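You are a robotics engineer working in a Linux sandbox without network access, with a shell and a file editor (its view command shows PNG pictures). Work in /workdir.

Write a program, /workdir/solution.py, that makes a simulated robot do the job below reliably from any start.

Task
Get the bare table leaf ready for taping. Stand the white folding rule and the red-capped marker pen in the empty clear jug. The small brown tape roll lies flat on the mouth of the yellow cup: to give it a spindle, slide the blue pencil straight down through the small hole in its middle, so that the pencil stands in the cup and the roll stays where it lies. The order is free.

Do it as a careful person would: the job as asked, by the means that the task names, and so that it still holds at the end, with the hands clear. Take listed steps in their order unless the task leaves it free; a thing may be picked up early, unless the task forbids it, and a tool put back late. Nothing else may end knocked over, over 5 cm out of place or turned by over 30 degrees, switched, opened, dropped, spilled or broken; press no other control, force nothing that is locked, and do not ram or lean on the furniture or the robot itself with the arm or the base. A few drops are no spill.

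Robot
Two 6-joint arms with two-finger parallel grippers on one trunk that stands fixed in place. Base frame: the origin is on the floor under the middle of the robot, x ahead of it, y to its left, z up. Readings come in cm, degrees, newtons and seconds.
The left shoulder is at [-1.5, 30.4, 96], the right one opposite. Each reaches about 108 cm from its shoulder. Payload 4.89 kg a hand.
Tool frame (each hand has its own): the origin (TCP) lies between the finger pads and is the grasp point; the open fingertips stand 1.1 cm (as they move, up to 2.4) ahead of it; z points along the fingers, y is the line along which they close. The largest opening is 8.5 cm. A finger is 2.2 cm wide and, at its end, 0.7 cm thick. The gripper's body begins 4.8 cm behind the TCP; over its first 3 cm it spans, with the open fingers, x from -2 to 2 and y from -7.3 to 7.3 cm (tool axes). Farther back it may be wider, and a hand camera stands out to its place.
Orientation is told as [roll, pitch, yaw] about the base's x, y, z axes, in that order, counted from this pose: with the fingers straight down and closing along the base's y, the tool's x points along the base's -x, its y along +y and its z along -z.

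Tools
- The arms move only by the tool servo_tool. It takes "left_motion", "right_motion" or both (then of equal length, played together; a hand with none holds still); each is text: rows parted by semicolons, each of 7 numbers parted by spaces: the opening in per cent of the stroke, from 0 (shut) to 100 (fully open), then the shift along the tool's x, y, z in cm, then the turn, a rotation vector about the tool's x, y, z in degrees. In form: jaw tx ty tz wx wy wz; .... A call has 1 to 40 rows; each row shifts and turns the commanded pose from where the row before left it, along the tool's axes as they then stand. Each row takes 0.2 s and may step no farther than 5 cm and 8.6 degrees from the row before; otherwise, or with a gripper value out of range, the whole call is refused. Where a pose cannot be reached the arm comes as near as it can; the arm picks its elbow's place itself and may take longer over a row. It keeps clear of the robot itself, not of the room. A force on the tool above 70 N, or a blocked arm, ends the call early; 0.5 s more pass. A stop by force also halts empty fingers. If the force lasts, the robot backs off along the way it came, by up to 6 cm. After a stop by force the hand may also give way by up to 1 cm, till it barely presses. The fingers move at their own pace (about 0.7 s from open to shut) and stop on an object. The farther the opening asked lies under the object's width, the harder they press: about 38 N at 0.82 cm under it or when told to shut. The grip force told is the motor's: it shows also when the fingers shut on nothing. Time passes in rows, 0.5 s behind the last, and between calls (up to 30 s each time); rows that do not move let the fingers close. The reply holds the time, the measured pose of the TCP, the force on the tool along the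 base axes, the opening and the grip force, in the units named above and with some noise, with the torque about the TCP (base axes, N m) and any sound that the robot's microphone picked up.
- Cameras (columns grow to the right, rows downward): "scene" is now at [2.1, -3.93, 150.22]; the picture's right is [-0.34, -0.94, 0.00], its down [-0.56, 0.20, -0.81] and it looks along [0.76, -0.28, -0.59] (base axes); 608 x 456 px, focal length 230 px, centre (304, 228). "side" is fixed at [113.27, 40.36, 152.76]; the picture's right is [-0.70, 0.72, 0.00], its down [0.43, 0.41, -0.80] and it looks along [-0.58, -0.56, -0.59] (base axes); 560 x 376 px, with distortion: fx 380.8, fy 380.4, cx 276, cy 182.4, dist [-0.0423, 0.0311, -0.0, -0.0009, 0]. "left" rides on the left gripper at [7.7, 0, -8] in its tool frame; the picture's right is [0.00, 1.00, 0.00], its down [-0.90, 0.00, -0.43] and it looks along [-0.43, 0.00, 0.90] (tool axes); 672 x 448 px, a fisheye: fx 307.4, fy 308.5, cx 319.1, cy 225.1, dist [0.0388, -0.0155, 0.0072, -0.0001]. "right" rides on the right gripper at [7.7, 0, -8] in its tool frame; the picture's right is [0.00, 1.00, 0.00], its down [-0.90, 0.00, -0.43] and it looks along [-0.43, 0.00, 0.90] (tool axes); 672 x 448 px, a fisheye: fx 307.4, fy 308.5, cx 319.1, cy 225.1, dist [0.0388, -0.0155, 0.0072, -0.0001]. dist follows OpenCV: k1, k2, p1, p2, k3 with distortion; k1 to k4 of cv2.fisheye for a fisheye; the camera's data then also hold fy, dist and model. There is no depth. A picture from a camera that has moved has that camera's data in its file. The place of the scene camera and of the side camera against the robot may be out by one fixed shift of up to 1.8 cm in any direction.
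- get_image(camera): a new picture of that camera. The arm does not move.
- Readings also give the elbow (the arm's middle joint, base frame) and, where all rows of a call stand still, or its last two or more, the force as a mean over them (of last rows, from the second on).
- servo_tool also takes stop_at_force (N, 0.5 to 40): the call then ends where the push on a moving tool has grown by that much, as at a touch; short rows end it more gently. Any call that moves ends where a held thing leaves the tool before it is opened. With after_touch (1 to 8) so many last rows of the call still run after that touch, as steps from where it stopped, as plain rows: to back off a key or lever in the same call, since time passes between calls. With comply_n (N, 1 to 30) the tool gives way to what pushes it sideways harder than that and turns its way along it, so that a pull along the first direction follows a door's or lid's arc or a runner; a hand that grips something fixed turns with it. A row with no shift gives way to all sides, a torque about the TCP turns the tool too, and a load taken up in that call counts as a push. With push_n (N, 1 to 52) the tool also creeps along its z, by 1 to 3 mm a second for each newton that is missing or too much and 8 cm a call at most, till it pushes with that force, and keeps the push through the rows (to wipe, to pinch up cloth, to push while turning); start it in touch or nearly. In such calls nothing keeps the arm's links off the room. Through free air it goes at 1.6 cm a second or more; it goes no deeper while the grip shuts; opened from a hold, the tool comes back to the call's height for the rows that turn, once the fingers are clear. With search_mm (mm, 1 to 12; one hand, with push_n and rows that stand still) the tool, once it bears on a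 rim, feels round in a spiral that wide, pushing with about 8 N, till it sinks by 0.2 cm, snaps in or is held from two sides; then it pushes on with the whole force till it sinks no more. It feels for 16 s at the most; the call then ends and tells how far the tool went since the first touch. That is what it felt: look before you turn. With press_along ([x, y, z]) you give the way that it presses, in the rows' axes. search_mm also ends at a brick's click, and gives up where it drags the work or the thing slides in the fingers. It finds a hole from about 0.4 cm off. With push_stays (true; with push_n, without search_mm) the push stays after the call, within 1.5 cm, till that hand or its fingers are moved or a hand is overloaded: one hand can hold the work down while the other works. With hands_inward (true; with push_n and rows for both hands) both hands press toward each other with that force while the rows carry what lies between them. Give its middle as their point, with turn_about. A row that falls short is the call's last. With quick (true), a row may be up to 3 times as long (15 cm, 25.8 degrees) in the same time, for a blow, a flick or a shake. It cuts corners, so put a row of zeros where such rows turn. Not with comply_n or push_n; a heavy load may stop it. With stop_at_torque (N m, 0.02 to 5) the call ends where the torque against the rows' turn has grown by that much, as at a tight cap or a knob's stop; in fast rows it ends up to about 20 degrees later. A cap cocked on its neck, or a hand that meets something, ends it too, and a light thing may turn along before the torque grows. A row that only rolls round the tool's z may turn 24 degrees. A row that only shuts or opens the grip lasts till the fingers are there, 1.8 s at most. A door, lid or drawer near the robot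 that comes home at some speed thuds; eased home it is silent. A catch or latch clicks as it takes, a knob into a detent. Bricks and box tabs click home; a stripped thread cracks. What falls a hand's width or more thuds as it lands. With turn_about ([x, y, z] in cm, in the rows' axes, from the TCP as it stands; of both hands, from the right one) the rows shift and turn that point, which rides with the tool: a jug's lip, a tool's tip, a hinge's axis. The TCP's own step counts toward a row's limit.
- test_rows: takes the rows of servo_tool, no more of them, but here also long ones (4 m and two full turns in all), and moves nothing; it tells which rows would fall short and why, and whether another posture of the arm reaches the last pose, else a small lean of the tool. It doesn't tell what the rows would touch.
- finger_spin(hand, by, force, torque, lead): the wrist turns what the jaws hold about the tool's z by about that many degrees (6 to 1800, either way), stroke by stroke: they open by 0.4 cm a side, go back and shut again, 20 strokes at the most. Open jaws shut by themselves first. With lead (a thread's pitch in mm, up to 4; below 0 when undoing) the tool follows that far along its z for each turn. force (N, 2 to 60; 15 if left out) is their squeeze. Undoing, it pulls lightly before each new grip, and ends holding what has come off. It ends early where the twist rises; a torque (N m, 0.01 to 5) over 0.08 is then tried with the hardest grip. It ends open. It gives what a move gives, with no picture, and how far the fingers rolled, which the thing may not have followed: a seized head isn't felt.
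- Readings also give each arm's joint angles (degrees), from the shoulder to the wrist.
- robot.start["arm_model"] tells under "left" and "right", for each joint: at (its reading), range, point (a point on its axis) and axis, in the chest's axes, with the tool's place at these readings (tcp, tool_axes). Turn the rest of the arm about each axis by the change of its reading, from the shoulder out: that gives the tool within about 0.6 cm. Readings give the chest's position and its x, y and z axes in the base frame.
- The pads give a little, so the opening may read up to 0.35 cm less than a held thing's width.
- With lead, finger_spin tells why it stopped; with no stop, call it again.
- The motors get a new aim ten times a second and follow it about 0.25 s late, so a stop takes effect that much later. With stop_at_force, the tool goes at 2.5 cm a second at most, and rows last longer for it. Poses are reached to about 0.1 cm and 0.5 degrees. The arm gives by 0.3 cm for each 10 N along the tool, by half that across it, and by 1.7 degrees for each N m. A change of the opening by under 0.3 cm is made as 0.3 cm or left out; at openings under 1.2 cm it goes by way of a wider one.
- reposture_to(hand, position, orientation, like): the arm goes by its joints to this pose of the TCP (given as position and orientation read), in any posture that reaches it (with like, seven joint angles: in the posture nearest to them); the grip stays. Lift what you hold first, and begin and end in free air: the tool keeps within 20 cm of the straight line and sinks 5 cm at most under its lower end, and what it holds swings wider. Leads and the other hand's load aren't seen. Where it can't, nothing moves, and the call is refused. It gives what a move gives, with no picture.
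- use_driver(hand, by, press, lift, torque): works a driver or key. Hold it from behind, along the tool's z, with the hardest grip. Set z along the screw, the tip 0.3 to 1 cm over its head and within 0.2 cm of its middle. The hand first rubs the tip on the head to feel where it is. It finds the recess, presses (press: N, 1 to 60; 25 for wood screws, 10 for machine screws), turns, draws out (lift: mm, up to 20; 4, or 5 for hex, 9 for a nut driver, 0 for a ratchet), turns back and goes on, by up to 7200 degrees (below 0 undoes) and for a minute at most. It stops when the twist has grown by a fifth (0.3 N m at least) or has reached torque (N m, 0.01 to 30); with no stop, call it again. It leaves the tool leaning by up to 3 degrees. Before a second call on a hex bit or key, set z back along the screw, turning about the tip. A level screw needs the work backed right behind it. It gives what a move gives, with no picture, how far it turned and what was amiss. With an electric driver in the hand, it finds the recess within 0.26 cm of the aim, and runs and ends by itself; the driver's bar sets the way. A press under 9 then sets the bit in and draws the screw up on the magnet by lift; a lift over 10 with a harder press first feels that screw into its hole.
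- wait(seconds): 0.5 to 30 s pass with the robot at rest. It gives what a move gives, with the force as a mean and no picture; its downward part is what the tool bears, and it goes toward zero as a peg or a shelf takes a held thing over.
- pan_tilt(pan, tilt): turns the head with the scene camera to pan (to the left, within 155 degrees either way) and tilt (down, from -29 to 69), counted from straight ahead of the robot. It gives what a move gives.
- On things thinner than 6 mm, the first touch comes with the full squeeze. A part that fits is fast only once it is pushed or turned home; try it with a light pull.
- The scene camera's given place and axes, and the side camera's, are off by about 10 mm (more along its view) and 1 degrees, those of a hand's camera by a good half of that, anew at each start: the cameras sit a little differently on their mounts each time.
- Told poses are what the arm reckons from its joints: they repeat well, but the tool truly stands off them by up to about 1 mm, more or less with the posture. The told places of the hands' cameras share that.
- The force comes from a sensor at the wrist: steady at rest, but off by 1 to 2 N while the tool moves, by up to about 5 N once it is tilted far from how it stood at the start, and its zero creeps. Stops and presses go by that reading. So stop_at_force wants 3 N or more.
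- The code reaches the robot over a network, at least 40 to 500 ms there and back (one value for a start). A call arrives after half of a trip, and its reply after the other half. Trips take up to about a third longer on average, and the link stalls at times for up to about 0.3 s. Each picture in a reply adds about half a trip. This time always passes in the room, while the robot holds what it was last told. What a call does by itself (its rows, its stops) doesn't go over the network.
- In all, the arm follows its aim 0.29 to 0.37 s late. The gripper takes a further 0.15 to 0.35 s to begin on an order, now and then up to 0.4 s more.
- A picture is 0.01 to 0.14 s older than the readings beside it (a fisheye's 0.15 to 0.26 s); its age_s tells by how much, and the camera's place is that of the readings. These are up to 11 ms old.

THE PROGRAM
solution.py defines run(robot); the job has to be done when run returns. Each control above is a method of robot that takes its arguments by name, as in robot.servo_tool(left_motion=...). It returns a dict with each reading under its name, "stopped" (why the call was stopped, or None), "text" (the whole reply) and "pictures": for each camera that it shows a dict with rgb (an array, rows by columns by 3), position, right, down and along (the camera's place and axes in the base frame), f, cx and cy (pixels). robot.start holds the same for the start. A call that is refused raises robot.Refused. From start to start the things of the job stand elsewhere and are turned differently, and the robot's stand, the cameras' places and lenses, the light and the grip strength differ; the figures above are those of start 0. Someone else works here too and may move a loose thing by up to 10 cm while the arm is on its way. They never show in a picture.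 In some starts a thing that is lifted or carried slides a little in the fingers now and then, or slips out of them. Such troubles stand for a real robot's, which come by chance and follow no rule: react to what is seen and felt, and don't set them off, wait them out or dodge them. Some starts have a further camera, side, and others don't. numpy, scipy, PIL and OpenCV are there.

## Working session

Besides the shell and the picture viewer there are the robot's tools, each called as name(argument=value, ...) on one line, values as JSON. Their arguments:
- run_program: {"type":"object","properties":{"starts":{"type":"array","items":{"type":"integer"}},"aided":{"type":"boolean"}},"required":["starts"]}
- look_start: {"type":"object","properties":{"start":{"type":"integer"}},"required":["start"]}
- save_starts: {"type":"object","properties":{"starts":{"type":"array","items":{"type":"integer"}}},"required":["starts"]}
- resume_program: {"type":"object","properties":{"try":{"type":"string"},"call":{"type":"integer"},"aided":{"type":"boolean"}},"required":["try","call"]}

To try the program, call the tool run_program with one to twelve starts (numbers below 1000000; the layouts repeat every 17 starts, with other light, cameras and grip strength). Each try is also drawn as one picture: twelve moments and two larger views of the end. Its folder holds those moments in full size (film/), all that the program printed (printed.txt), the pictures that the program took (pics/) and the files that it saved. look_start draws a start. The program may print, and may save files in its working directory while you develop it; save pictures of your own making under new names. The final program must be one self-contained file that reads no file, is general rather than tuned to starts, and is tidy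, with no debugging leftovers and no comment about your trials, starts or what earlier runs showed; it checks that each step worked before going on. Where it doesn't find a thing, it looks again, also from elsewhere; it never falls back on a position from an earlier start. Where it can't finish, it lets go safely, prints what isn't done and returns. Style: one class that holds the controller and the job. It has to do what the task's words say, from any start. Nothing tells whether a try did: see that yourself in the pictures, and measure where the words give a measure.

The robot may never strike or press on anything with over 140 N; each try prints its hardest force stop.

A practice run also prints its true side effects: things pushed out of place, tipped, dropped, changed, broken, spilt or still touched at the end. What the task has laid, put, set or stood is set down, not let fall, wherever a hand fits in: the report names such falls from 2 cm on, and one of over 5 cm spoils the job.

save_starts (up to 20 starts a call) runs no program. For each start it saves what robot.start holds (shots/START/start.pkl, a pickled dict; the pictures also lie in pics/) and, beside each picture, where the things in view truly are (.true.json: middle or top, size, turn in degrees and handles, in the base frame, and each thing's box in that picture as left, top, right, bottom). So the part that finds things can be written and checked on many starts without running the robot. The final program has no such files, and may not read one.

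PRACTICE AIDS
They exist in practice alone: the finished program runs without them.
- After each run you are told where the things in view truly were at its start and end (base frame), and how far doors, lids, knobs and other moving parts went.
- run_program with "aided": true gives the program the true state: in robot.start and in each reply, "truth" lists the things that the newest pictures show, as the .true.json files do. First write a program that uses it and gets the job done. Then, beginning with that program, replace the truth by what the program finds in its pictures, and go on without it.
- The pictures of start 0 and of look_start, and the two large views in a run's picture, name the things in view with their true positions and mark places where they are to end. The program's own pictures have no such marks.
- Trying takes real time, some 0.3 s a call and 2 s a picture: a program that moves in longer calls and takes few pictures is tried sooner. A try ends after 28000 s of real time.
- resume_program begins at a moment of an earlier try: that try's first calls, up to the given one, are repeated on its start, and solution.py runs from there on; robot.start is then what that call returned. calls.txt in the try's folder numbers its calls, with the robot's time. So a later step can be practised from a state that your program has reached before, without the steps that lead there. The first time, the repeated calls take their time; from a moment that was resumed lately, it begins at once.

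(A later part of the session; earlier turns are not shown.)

run_program(starts=[104,105,106,107,108,109,110,111,112,113,114,115])

```text
start 104: the program ran to its end; ended at 453 s after 207 calls; force stops 0; side effects: none; picture: runs/023_start104/film.png
truly, at the start (base frame, cm): marker pen middle [75.5, -17.4, 82.9], turned -115.0 degrees; measuring jug middle [59.2, -26.3, 89.2], turned 141.0 degrees; folding rule middle [61.4, -58.9, 83.7], turned -74.0 degrees; pencil middle [82.2, 30.9, 82.4], turned 83.0 degrees; wetting cup middle [52.4, 6.1, 90.3], turned -151.0 degrees; small tape roll middle [52.4, 6.1, 99.3], turned -151.0 degrees
truly, at the end (base frame, cm): marker pen middle [62.5, -29.1, 88.8], turned -39.0 degrees; measuring jug middle [59.2, -26.3, 89.2], turned 141.0 degrees; folding rule middle [62.6, -23.7, 94.2], turned -121.0 degrees; pencil middle [52.6, 6.2, 91.0], turned -155.0 degrees; wetting cup middle [52.4, 6.1, 90.3], turned -151.0 degrees; brown trimmed offcut middle [41.4, -87.2, 86.1], turned 90.0 degrees
Setback: the left hand stopped: stopped in row 15 (left hand): the held thing left the tool; the commanded pose is now the measured one.
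Setback: the left hand stopped: stopped in row 6 (left hand): the held thing left the tool; the commanded pose is now the measured one.

start 105: the program ran to its end; ended at 429 s after 196 calls; force stops 0; side effects: none; picture: runs/023_start105/film.png
truly, at the start (base frame, cm): marker pen middle [63.2, 24.2, 82.9], turned -95.0 degrees; measuring jug middle [75.8, -0.7, 89.2], turned 71.0 degrees; folding rule middle [57.9, -19.1, 83.7], turned 114.0 degrees; pencil middle [73.2, 50.3, 82.4], turned -148.0 degrees; wetting cup middle [82.8, 21.8, 90.3], turned 76.0 degrees
truly, at the end (base frame, cm): marker pen middle [78.1, -1.3, 89.1], turned -163.0 degrees; measuring jug middle [75.8, -0.7, 89.2], turned 71.0 degrees; folding rule middle [71.7, -0.3, 94.1], turned 154.0 degrees; pencil middle [82.7, 21.8, 91.0], turned 174.0 degrees; wetting cup middle [82.8, 21.8, 90.3], turned 76.0 degrees
Setback: the left hand stopped: stopped in row 9 (left hand): the held thing left the tool; the commanded pose is now the measured one.
Setback: the left hand stopped: stopped in row 12 (left hand): the held thing left the tool; the commanded pose is now the measured one.

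start 106: the program ran to its end; ended at 326 s after 144 calls; force stops 0; side effects: none; picture: runs/023_start106/film.png
truly, at the start (base frame, cm): marker pen middle [57.7, -7.3, 82.9], turned 117.0 degrees; measuring jug middle [71.4, -29.9, 89.2], turned 80.0 degrees; folding rule middle [59.5, -59.5, 83.7], turned 10.0 degrees; pencil middle [52.0, 29.8, 82.4], turned -117.0 degrees; wetting cup middle [59.9, 15.0, 90.3], turned -176.0 degrees; small tape roll middle [59.9, 15.0, 99.3], turned -176.0 degrees
truly, at the end (base frame, cm): marker pen middle [73.2, -30.0, 89.0], turned 32.0 degrees; measuring jug middle [71.4, -29.9, 89.2], turned 80.0 degrees; folding rule middle [67.6, -29.2, 94.2], turned 150.0 degrees; pencil middle [59.8, 15.3, 91.0], turned -67.0 degrees; wetting cup middle [59.9, 15.0, 90.3], turned -176.0 degrees; brown trimmed offcut middle [41.4, -82.2, 86.1], turned 90.0 degrees; pale trimmed offcut middle [52.8, -82.2, 86.1], turned 90.0 degrees

start 107: the program ran to its end; ended at 406 s after 172 calls; force stops 0; side effects: none; picture: runs/023_start107/film.png
truly, at the start (base frame, cm): marker pen middle [77.7, 15.6, 82.9], turned 147.0 degrees; measuring jug middle [76.8, -2.5, 89.2], turned 87.0 degrees; folding rule middle [68.2, -24.7, 83.7], turned 88.0 degrees; pencil middle [78.2, 46.2, 82.4], turned -83.0 degrees; wetting cup middle [58.1, 24.9, 90.3], turned 38.0 degrees; small tape roll middle [58.1, 24.9, 99.3], turned 38.0 degrees
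truly, at the end (base frame, cm): marker pen middle [79.4, -4.5, 89.0], turned -11.0 degrees; measuring jug middle [77.0, -2.3, 89.2], turned 87.0 degrees; folding rule middle [78.7, -1.5, 94.1], turned -109.0 degrees; pencil middle [57.9, 24.8, 91.0], turned -163.0 degrees; wetting cup middle [58.1, 24.9, 90.3], turned 38.0 degrees; brown trimmed offcut middle [46.4, -77.2, 86.1], turned 90.0 degrees; pale trimmed offcut middle [57.8, -77.2, 86.1], turned 90.0 degrees
Setback: the left hand stopped: stopped in row 15 (left hand): the held thing left the tool; the commanded pose is now the measured one.

start 108: the program ran to its end; ended at 400 s after 178 calls; force stops 0; side effects: none; picture: runs/023_start108/film.png
truly, at the start (base frame, cm): marker pen middle [80.6, 9.4, 82.9], turned -145.0 degrees; measuring jug middle [65.3, -3.9, 89.2], turned -173.0 degrees; folding rule middle [62.2, -29.1, 83.7], turned -93.0 degrees; pencil middle [79.3, 60.9, 82.4], turned -176.0 degrees; wetting cup middle [70.7, 31.9, 90.3], turned -175.0 degrees; small tape roll middle [70.7, 31.9, 99.3], turned -175.0 degrees
truly, at the end (base frame, cm): marker pen middle [64.5, -1.5, 89.1], turned 135.0 degrees; measuring jug middle [65.3, -3.9, 89.2], turned -173.0 degrees; folding rule middle [64.5, -7.3, 94.2], turned -123.0 degrees; pencil middle [70.4, 32.0, 91.0], turned -15.0 degrees; wetting cup middle [70.7, 31.9, 90.3], turned -175.0 degrees; brown trimmed offcut middle [46.4, -77.2, 86.1], turned 90.0 degrees; pale trimmed offcut middle [57.8, -77.2, 86.1], turned 90.0 degrees

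start 109: the program ran to its end; ended at 435 s after 166 calls; force stops 0; side effects: none; picture: runs/023_start109/film.png
truly, at the start (base frame, cm): marker pen middle [60.6, -11.9, 82.9], turned 5.0 degrees; measuring jug middle [72.0, -34.8, 89.2], turned -154.0 degrees; folding rule middle [64.2, -48.6, 83.7], turned 170.0 degrees; pencil middle [56.8, 6.7, 82.4], turned -179.0 degrees; wetting cup middle [78.2, 11.8, 90.3], turned -111.0 degrees
truly, at the end (base frame, cm): marker pen middle [76.2, -32.5, 89.0], turned -158.0 degrees; measuring jug middle [72.0, -34.8, 89.2], turned -154.0 degrees; folding rule middle [69.7, -36.2, 94.1], turned -153.0 degrees; pencil middle [78.3, 11.7, 91.0], turned 147.0 degrees; wetting cup middle [78.2, 11.8, 90.3], turned -111.0 degrees; brown trimmed offcut middle [41.4, -77.2, 86.1], turned 90.0 degrees; pale trimmed offcut middle [52.8, -77.2, 86.1], turned 90.0 degrees

start 110: the program ran to its end; ended at 328 s after 144 calls; force stops 0; side effects: none; picture: runs/023_start110/film.png
truly, at the start (base frame, cm): marker pen middle [55.6, 0.7, 82.9], turned 131.0 degrees; measuring jug middle [68.8, -21.5, 89.2], turned -42.0 degrees; folding rule middle [70.5, -49.0, 83.7], turned 50.0 degrees; pencil middle [79.5, 32.1, 82.4], turned 94.0 degrees; wetting cup middle [63.1, 14.5, 90.3], turned -136.0 degrees; small tape roll middle [63.1, 14.5, 99.3], turned -137.0 degrees
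truly, at the end (base frame, cm): marker pen middle [69.5, -18.8, 89.0], turned 47.0 degrees; measuring jug middle [68.8, -21.5, 89.2], turned -42.0 degrees; folding rule middle [64.1, -22.6, 94.2], turned 26.0 degrees; pencil middle [63.0, 14.3, 91.0], turned 98.0 degrees; wetting cup middle [63.1, 14.5, 90.3], turned -136.0 degrees

start 111: the program ran to its end; ended at 381 s after 147 calls; force stops 0; side effects: none; picture: runs/023_start111/film.png
truly, at the start (base frame, cm): marker pen middle [51.0, 17.1, 82.9], turned -49.0 degrees; measuring jug middle [68.0, 8.5, 89.2], turned 18.0 degrees; folding rule middle [64.6, -28.3, 83.7], turned -143.0 degrees; pencil middle [51.8, 52.5, 82.4], turned -22.0 degrees; wetting cup middle [68.7, 25.0, 90.3], turned -148.0 degrees; small tape roll middle [68.7, 25.0, 99.3], turned -148.0 degrees
truly, at the end (base frame, cm): marker pen middle [67.6, 10.3, 89.0], turned -117.0 degrees; measuring jug middle [68.0, 8.5, 89.2], turned 18.0 degrees; folding rule middle [63.5, 5.2, 94.2], turned -141.0 degrees; pencil middle [68.6, 24.9, 91.0], turned -138.0 degrees; wetting cup middle [68.7, 25.0, 90.3], turned -148.0 degrees

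start 112: the program ran to its end; ended at 305 s after 144 calls; force stops 0; side effects: none; picture: runs/023_start112/film.png
truly, at the start (base frame, cm): marker pen middle [75.7, -9.1, 82.9], turned 2.0 degrees; measuring jug middle [77.4, -33.5, 89.2], turned 96.0 degrees; folding rule middle [57.9, -31.6, 83.7], turned 77.0 degrees; pencil middle [61.8, 40.5, 82.4], turned 121.0 degrees; wetting cup middle [80.0, -16.4, 90.3], turned -79.0 degrees
truly, at the end (base frame, cm): marker pen middle [79.3, -32.6, 89.1], turned -128.0 degrees; measuring jug middle [77.4, -33.5, 89.2], turned 96.0 degrees; folding rule middle [73.5, -35.6, 94.1], turned -172.0 degrees; pencil middle [80.1, -16.2, 91.0], turned 116.0 degrees; wetting cup middle [80.0, -16.4, 90.3], turned -79.0 degrees; brown trimmed offcut middle [46.4, -82.2, 86.1], turned 90.0 degrees

start 113: the program ran to its end; ended at 338 s after 142 calls; force stops 0; side effects: none; picture: runs/023_start113/film.png
truly, at the start (base frame, cm): marker pen middle [58.4, -36.1, 82.9], turned 88.0 degrees; measuring jug middle [80.0, -38.9, 89.2], turned -7.0 degrees; folding rule middle [76.2, -58.8, 83.7], turned 30.0 degrees; pencil middle [80.0, 17.5, 82.4], turned 103.0 degrees; wetting cup middle [64.4, 0.0, 90.3], turned 93.0 degrees; small tape roll middle [64.4, 0.0, 99.3], turned 93.0 degrees
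truly, at the end (base frame, cm): marker pen middle [80.1, -41.1, 89.1], turned 121.0 degrees; measuring jug middle [80.0, -38.9, 89.2], turned -7.0 degrees; folding rule middle [82.0, -36.5, 94.2], turned -144.0 degrees; pencil middle [64.3, 0.1, 91.0], turned 133.0 degrees; wetting cup middle [64.4, 0.0, 90.3], turned 93.0 degrees

start 114: the program ran to its end; ended at 366 s after 170 calls; force stops 0; side effects: none; picture: runs/023_start114/film.png
truly, at the start (base frame, cm): marker pen middle [65.5, 6.8, 82.9], turned 96.0 degrees; measuring jug middle [77.8, -16.2, 89.2], turned 27.0 degrees; folding rule middle [61.8, -38.0, 83.7], turned -38.0 degrees; pencil middle [59.8, 48.4, 82.4], turned 159.0 degrees; wetting cup middle [64.1, 34.2, 90.3], turned -90.0 degrees
truly, at the end (base frame, cm): marker pen middle [78.7, -18.8, 89.1], turned 134.0 degrees; measuring jug middle [77.8, -16.2, 89.2], turned 28.0 degrees; folding rule middle [72.8, -15.9, 94.1], turned -10.0 degrees; pencil middle [64.3, 34.1, 91.0], turned 137.0 degrees; wetting cup middle [64.1, 34.2, 90.3], turned -90.0 degrees; small tape roll middle [64.1, 34.2, 99.3], turned -90.0 degrees; brown trimmed offcut middle [46.4, -82.2, 86.1], turned 90.0 degrees

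start 115: the program ran to its end; ended at 415 s after 169 calls; force stops 0; side effects: none; picture: runs/023_start115/film.png
truly, at the start (base frame, cm): marker pen middle [52.7, -26.5, 82.9], turned -148.0 degrees; measuring jug middle [68.9, -44.7, 89.2], turned -79.0 degrees; folding rule middle [48.8, -48.7, 83.7], turned 87.0 degrees; pencil middle [48.4, 22.0, 82.4], turned 130.0 degrees; wetting cup middle [64.6, -2.4, 90.3], turned 165.0 degrees; small tape roll middle [64.6, -2.4, 99.3], turned 165.0 degrees
truly, at the end (base frame, cm): marker pen middle [70.4, -41.1, 89.1], turned -136.0 degrees; measuring jug middle [68.9, -44.7, 89.2], turned -79.0 degrees; folding rule middle [65.0, -45.2, 94.1], turned -154.0 degrees; pencil middle [64.5, -2.8, 91.0], turned 90.0 degrees; wetting cup middle [64.6, -2.4, 90.3], turned 165.0 degrees; brown trimmed offcut middle [36.4, -77.2, 86.1], turned 90.0 degrees; pale trimmed offcut middle [47.8, -77.2, 86.1], turned 90.0 degrees; short tan trimmed offcut middle [59.3, -77.2, 86.1], turned 90.0 degrees
```

```bash
cd /workdir; L=(80.6,-4,78.4,-33.2 56.6,15.8,72.8,-15.4 52.4,6.1,60.3,-27.2 82.8,21.8,75.3,-2 59.9,15,71.2,-31.3 58.1,24.9,76.8,-4 70.7,31.9,66.7,-3.7 78.2,11.8,73.3,-34.2 63.1,14.5,67.7,-20.5 68.7,25,66.6,8 80,-16.4,77.5,-35 64.4,0,78.6,-38.6 64.1,34.2,76.5,-16.9 64.6,-2.4,68.6,-43.3 59.9,8.2,79.1,-16.1 75.4,7.6,74.9,-13 83.7,46.5,78.8,4.8)
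python3 dev/endviews.py 022 $(for s in $(seq 92 103); do echo $s:${L[$((s%17))]}; done); cp /tmp/ends.png /tmp/ends22.png
python3 dev/endviews.py 023 $(for s in $(seq 104 115); do echo $s:${L[$((s%17))]}; done); cp /tmp/ends.png /tmp/ends23.png
grep -c "left the tool" runs/02[23]_*/printed.txt | grep -v ":0" | paste -sd' '; md5sum solution.py runs/023_start115/solution.py; grep -c "^class " solution.py; grep -n "#" solution.py | cut -c1-150 | grep -v "\-----" | tail -22
```

```text
runs/022_start92/printed.txt:1 runs/022_start93/printed.txt:1 runs/022_start96/printed.txt:1 runs/023_start104/printed.txt:2 runs/023_start105/printed.txt:2 runs/023_start107/printed.txt:1
e893744aa24115b6b6e4b69c4e1e666e  solution.py
e893744aa24115b6b6e4b69c4e1e666e  runs/023_start115/solution.py
1
40:# Colours, as the log of red, green and blue over those of the table's wood.
43:GLASS, GLASS_EDGE = np.array([(-8, 0, 8), (-10, -2, 6)])      # weights that tell the jug's tint
44:SHARP, SOFT = (1.2, 3.0), (2.0, 4.0)                          # pixels to either side of a clear or a faint edge
46:# The shapes of the things. Heights count from the table top. A rod's bands have these colours between these
47:# marks, which count from its middle toward its head: the marker's cap or the pencil's point; the first few
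48:# are shaded when it is held. It is gripped overhang from an end, with the pads' lowest corner hover above the
49:# table and the fingers leaning by one of the tilts.
285:    if held:                                 # the pencil's tail then lies in the fingers' shade
407:        self.top = 82.0                      # the table's height, until it is measured
408:        self.surface = None                  # spots of the table's top, once they are measured
409:        self.ends = TABLE_AREA[2:]           # the range of y in which there is no other furniture
411:        self.things = {}                     # where each thing was last seen
412:        self.hints = {}                      # where to look first for each thing that is missing
413:        self.held = None                     # the rod that is held: in which hand, and its pose in the tool frame
414:        self.chosen = None                   # the grip that was chosen last
415:        self.failed = []                     # the grips that have led to a setback
416:        self.done = set()                    # the rods that were seen to stand in their vessels
428:        limits[2, 0] = 20.0                  # short of a stretched elbow
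429:        limits[4] = [18.0, 162.0]            # short of a wrist whose axes line up
676:        step, half, reach = 0.2, 12, 10      # a cell's size; a patch's half width and its search range in cells
1030:        if name != "pencil":                 # best let go leaning a little and close to the wall, the rule by a face
1491:        except Exception as setback:         # whatever it was, the next step begins by clearing the hands
```

View /tmp/ends22.png

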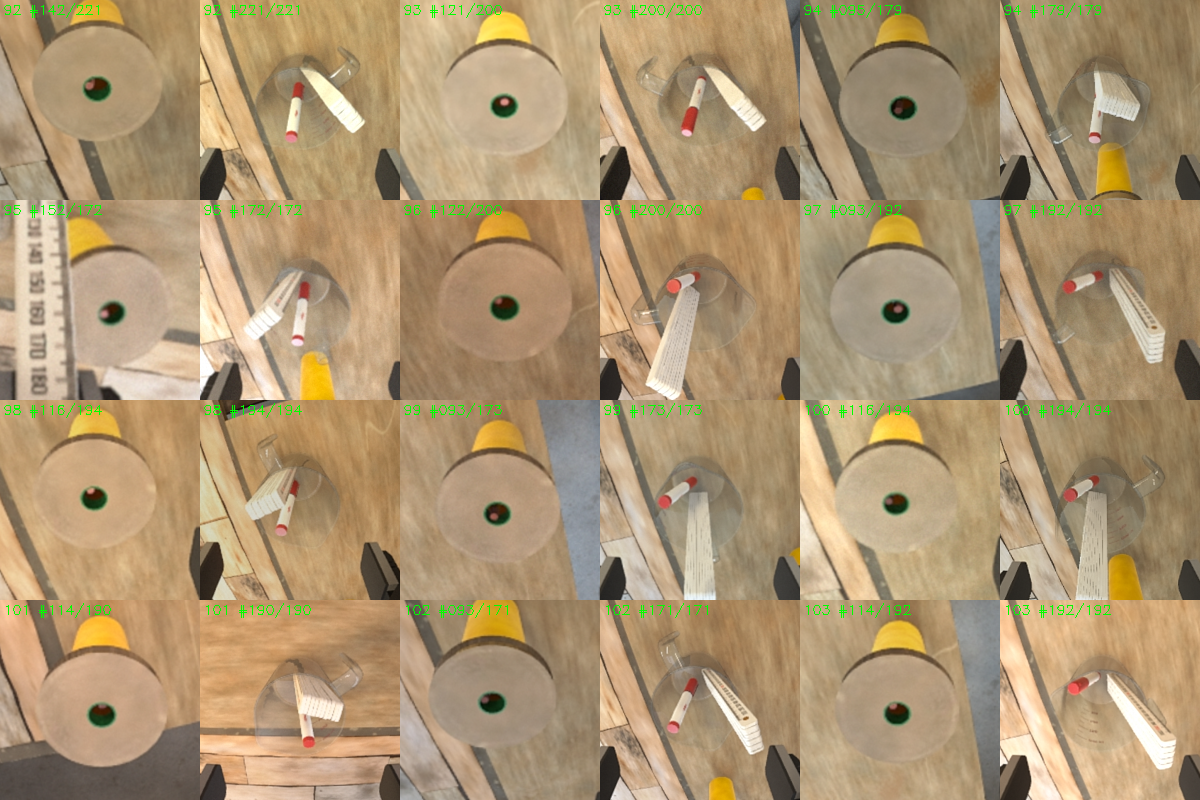

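View /tmp/ends23.png

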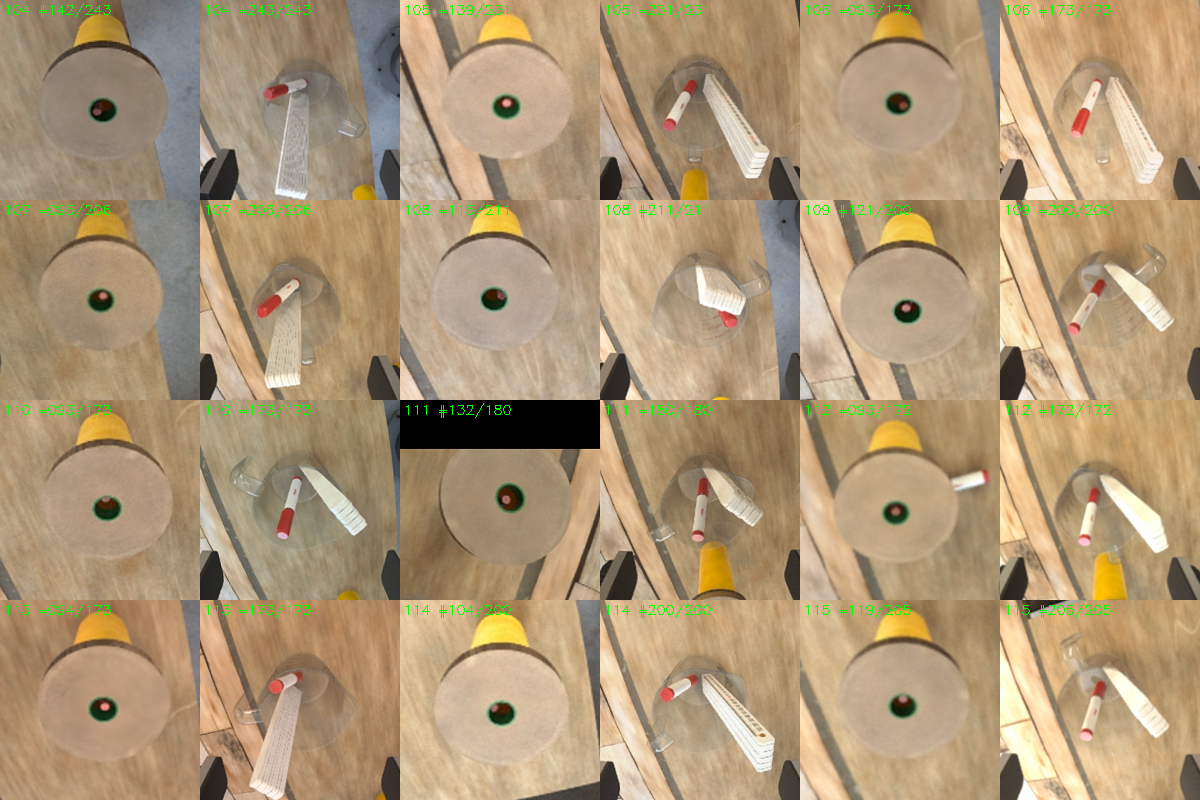

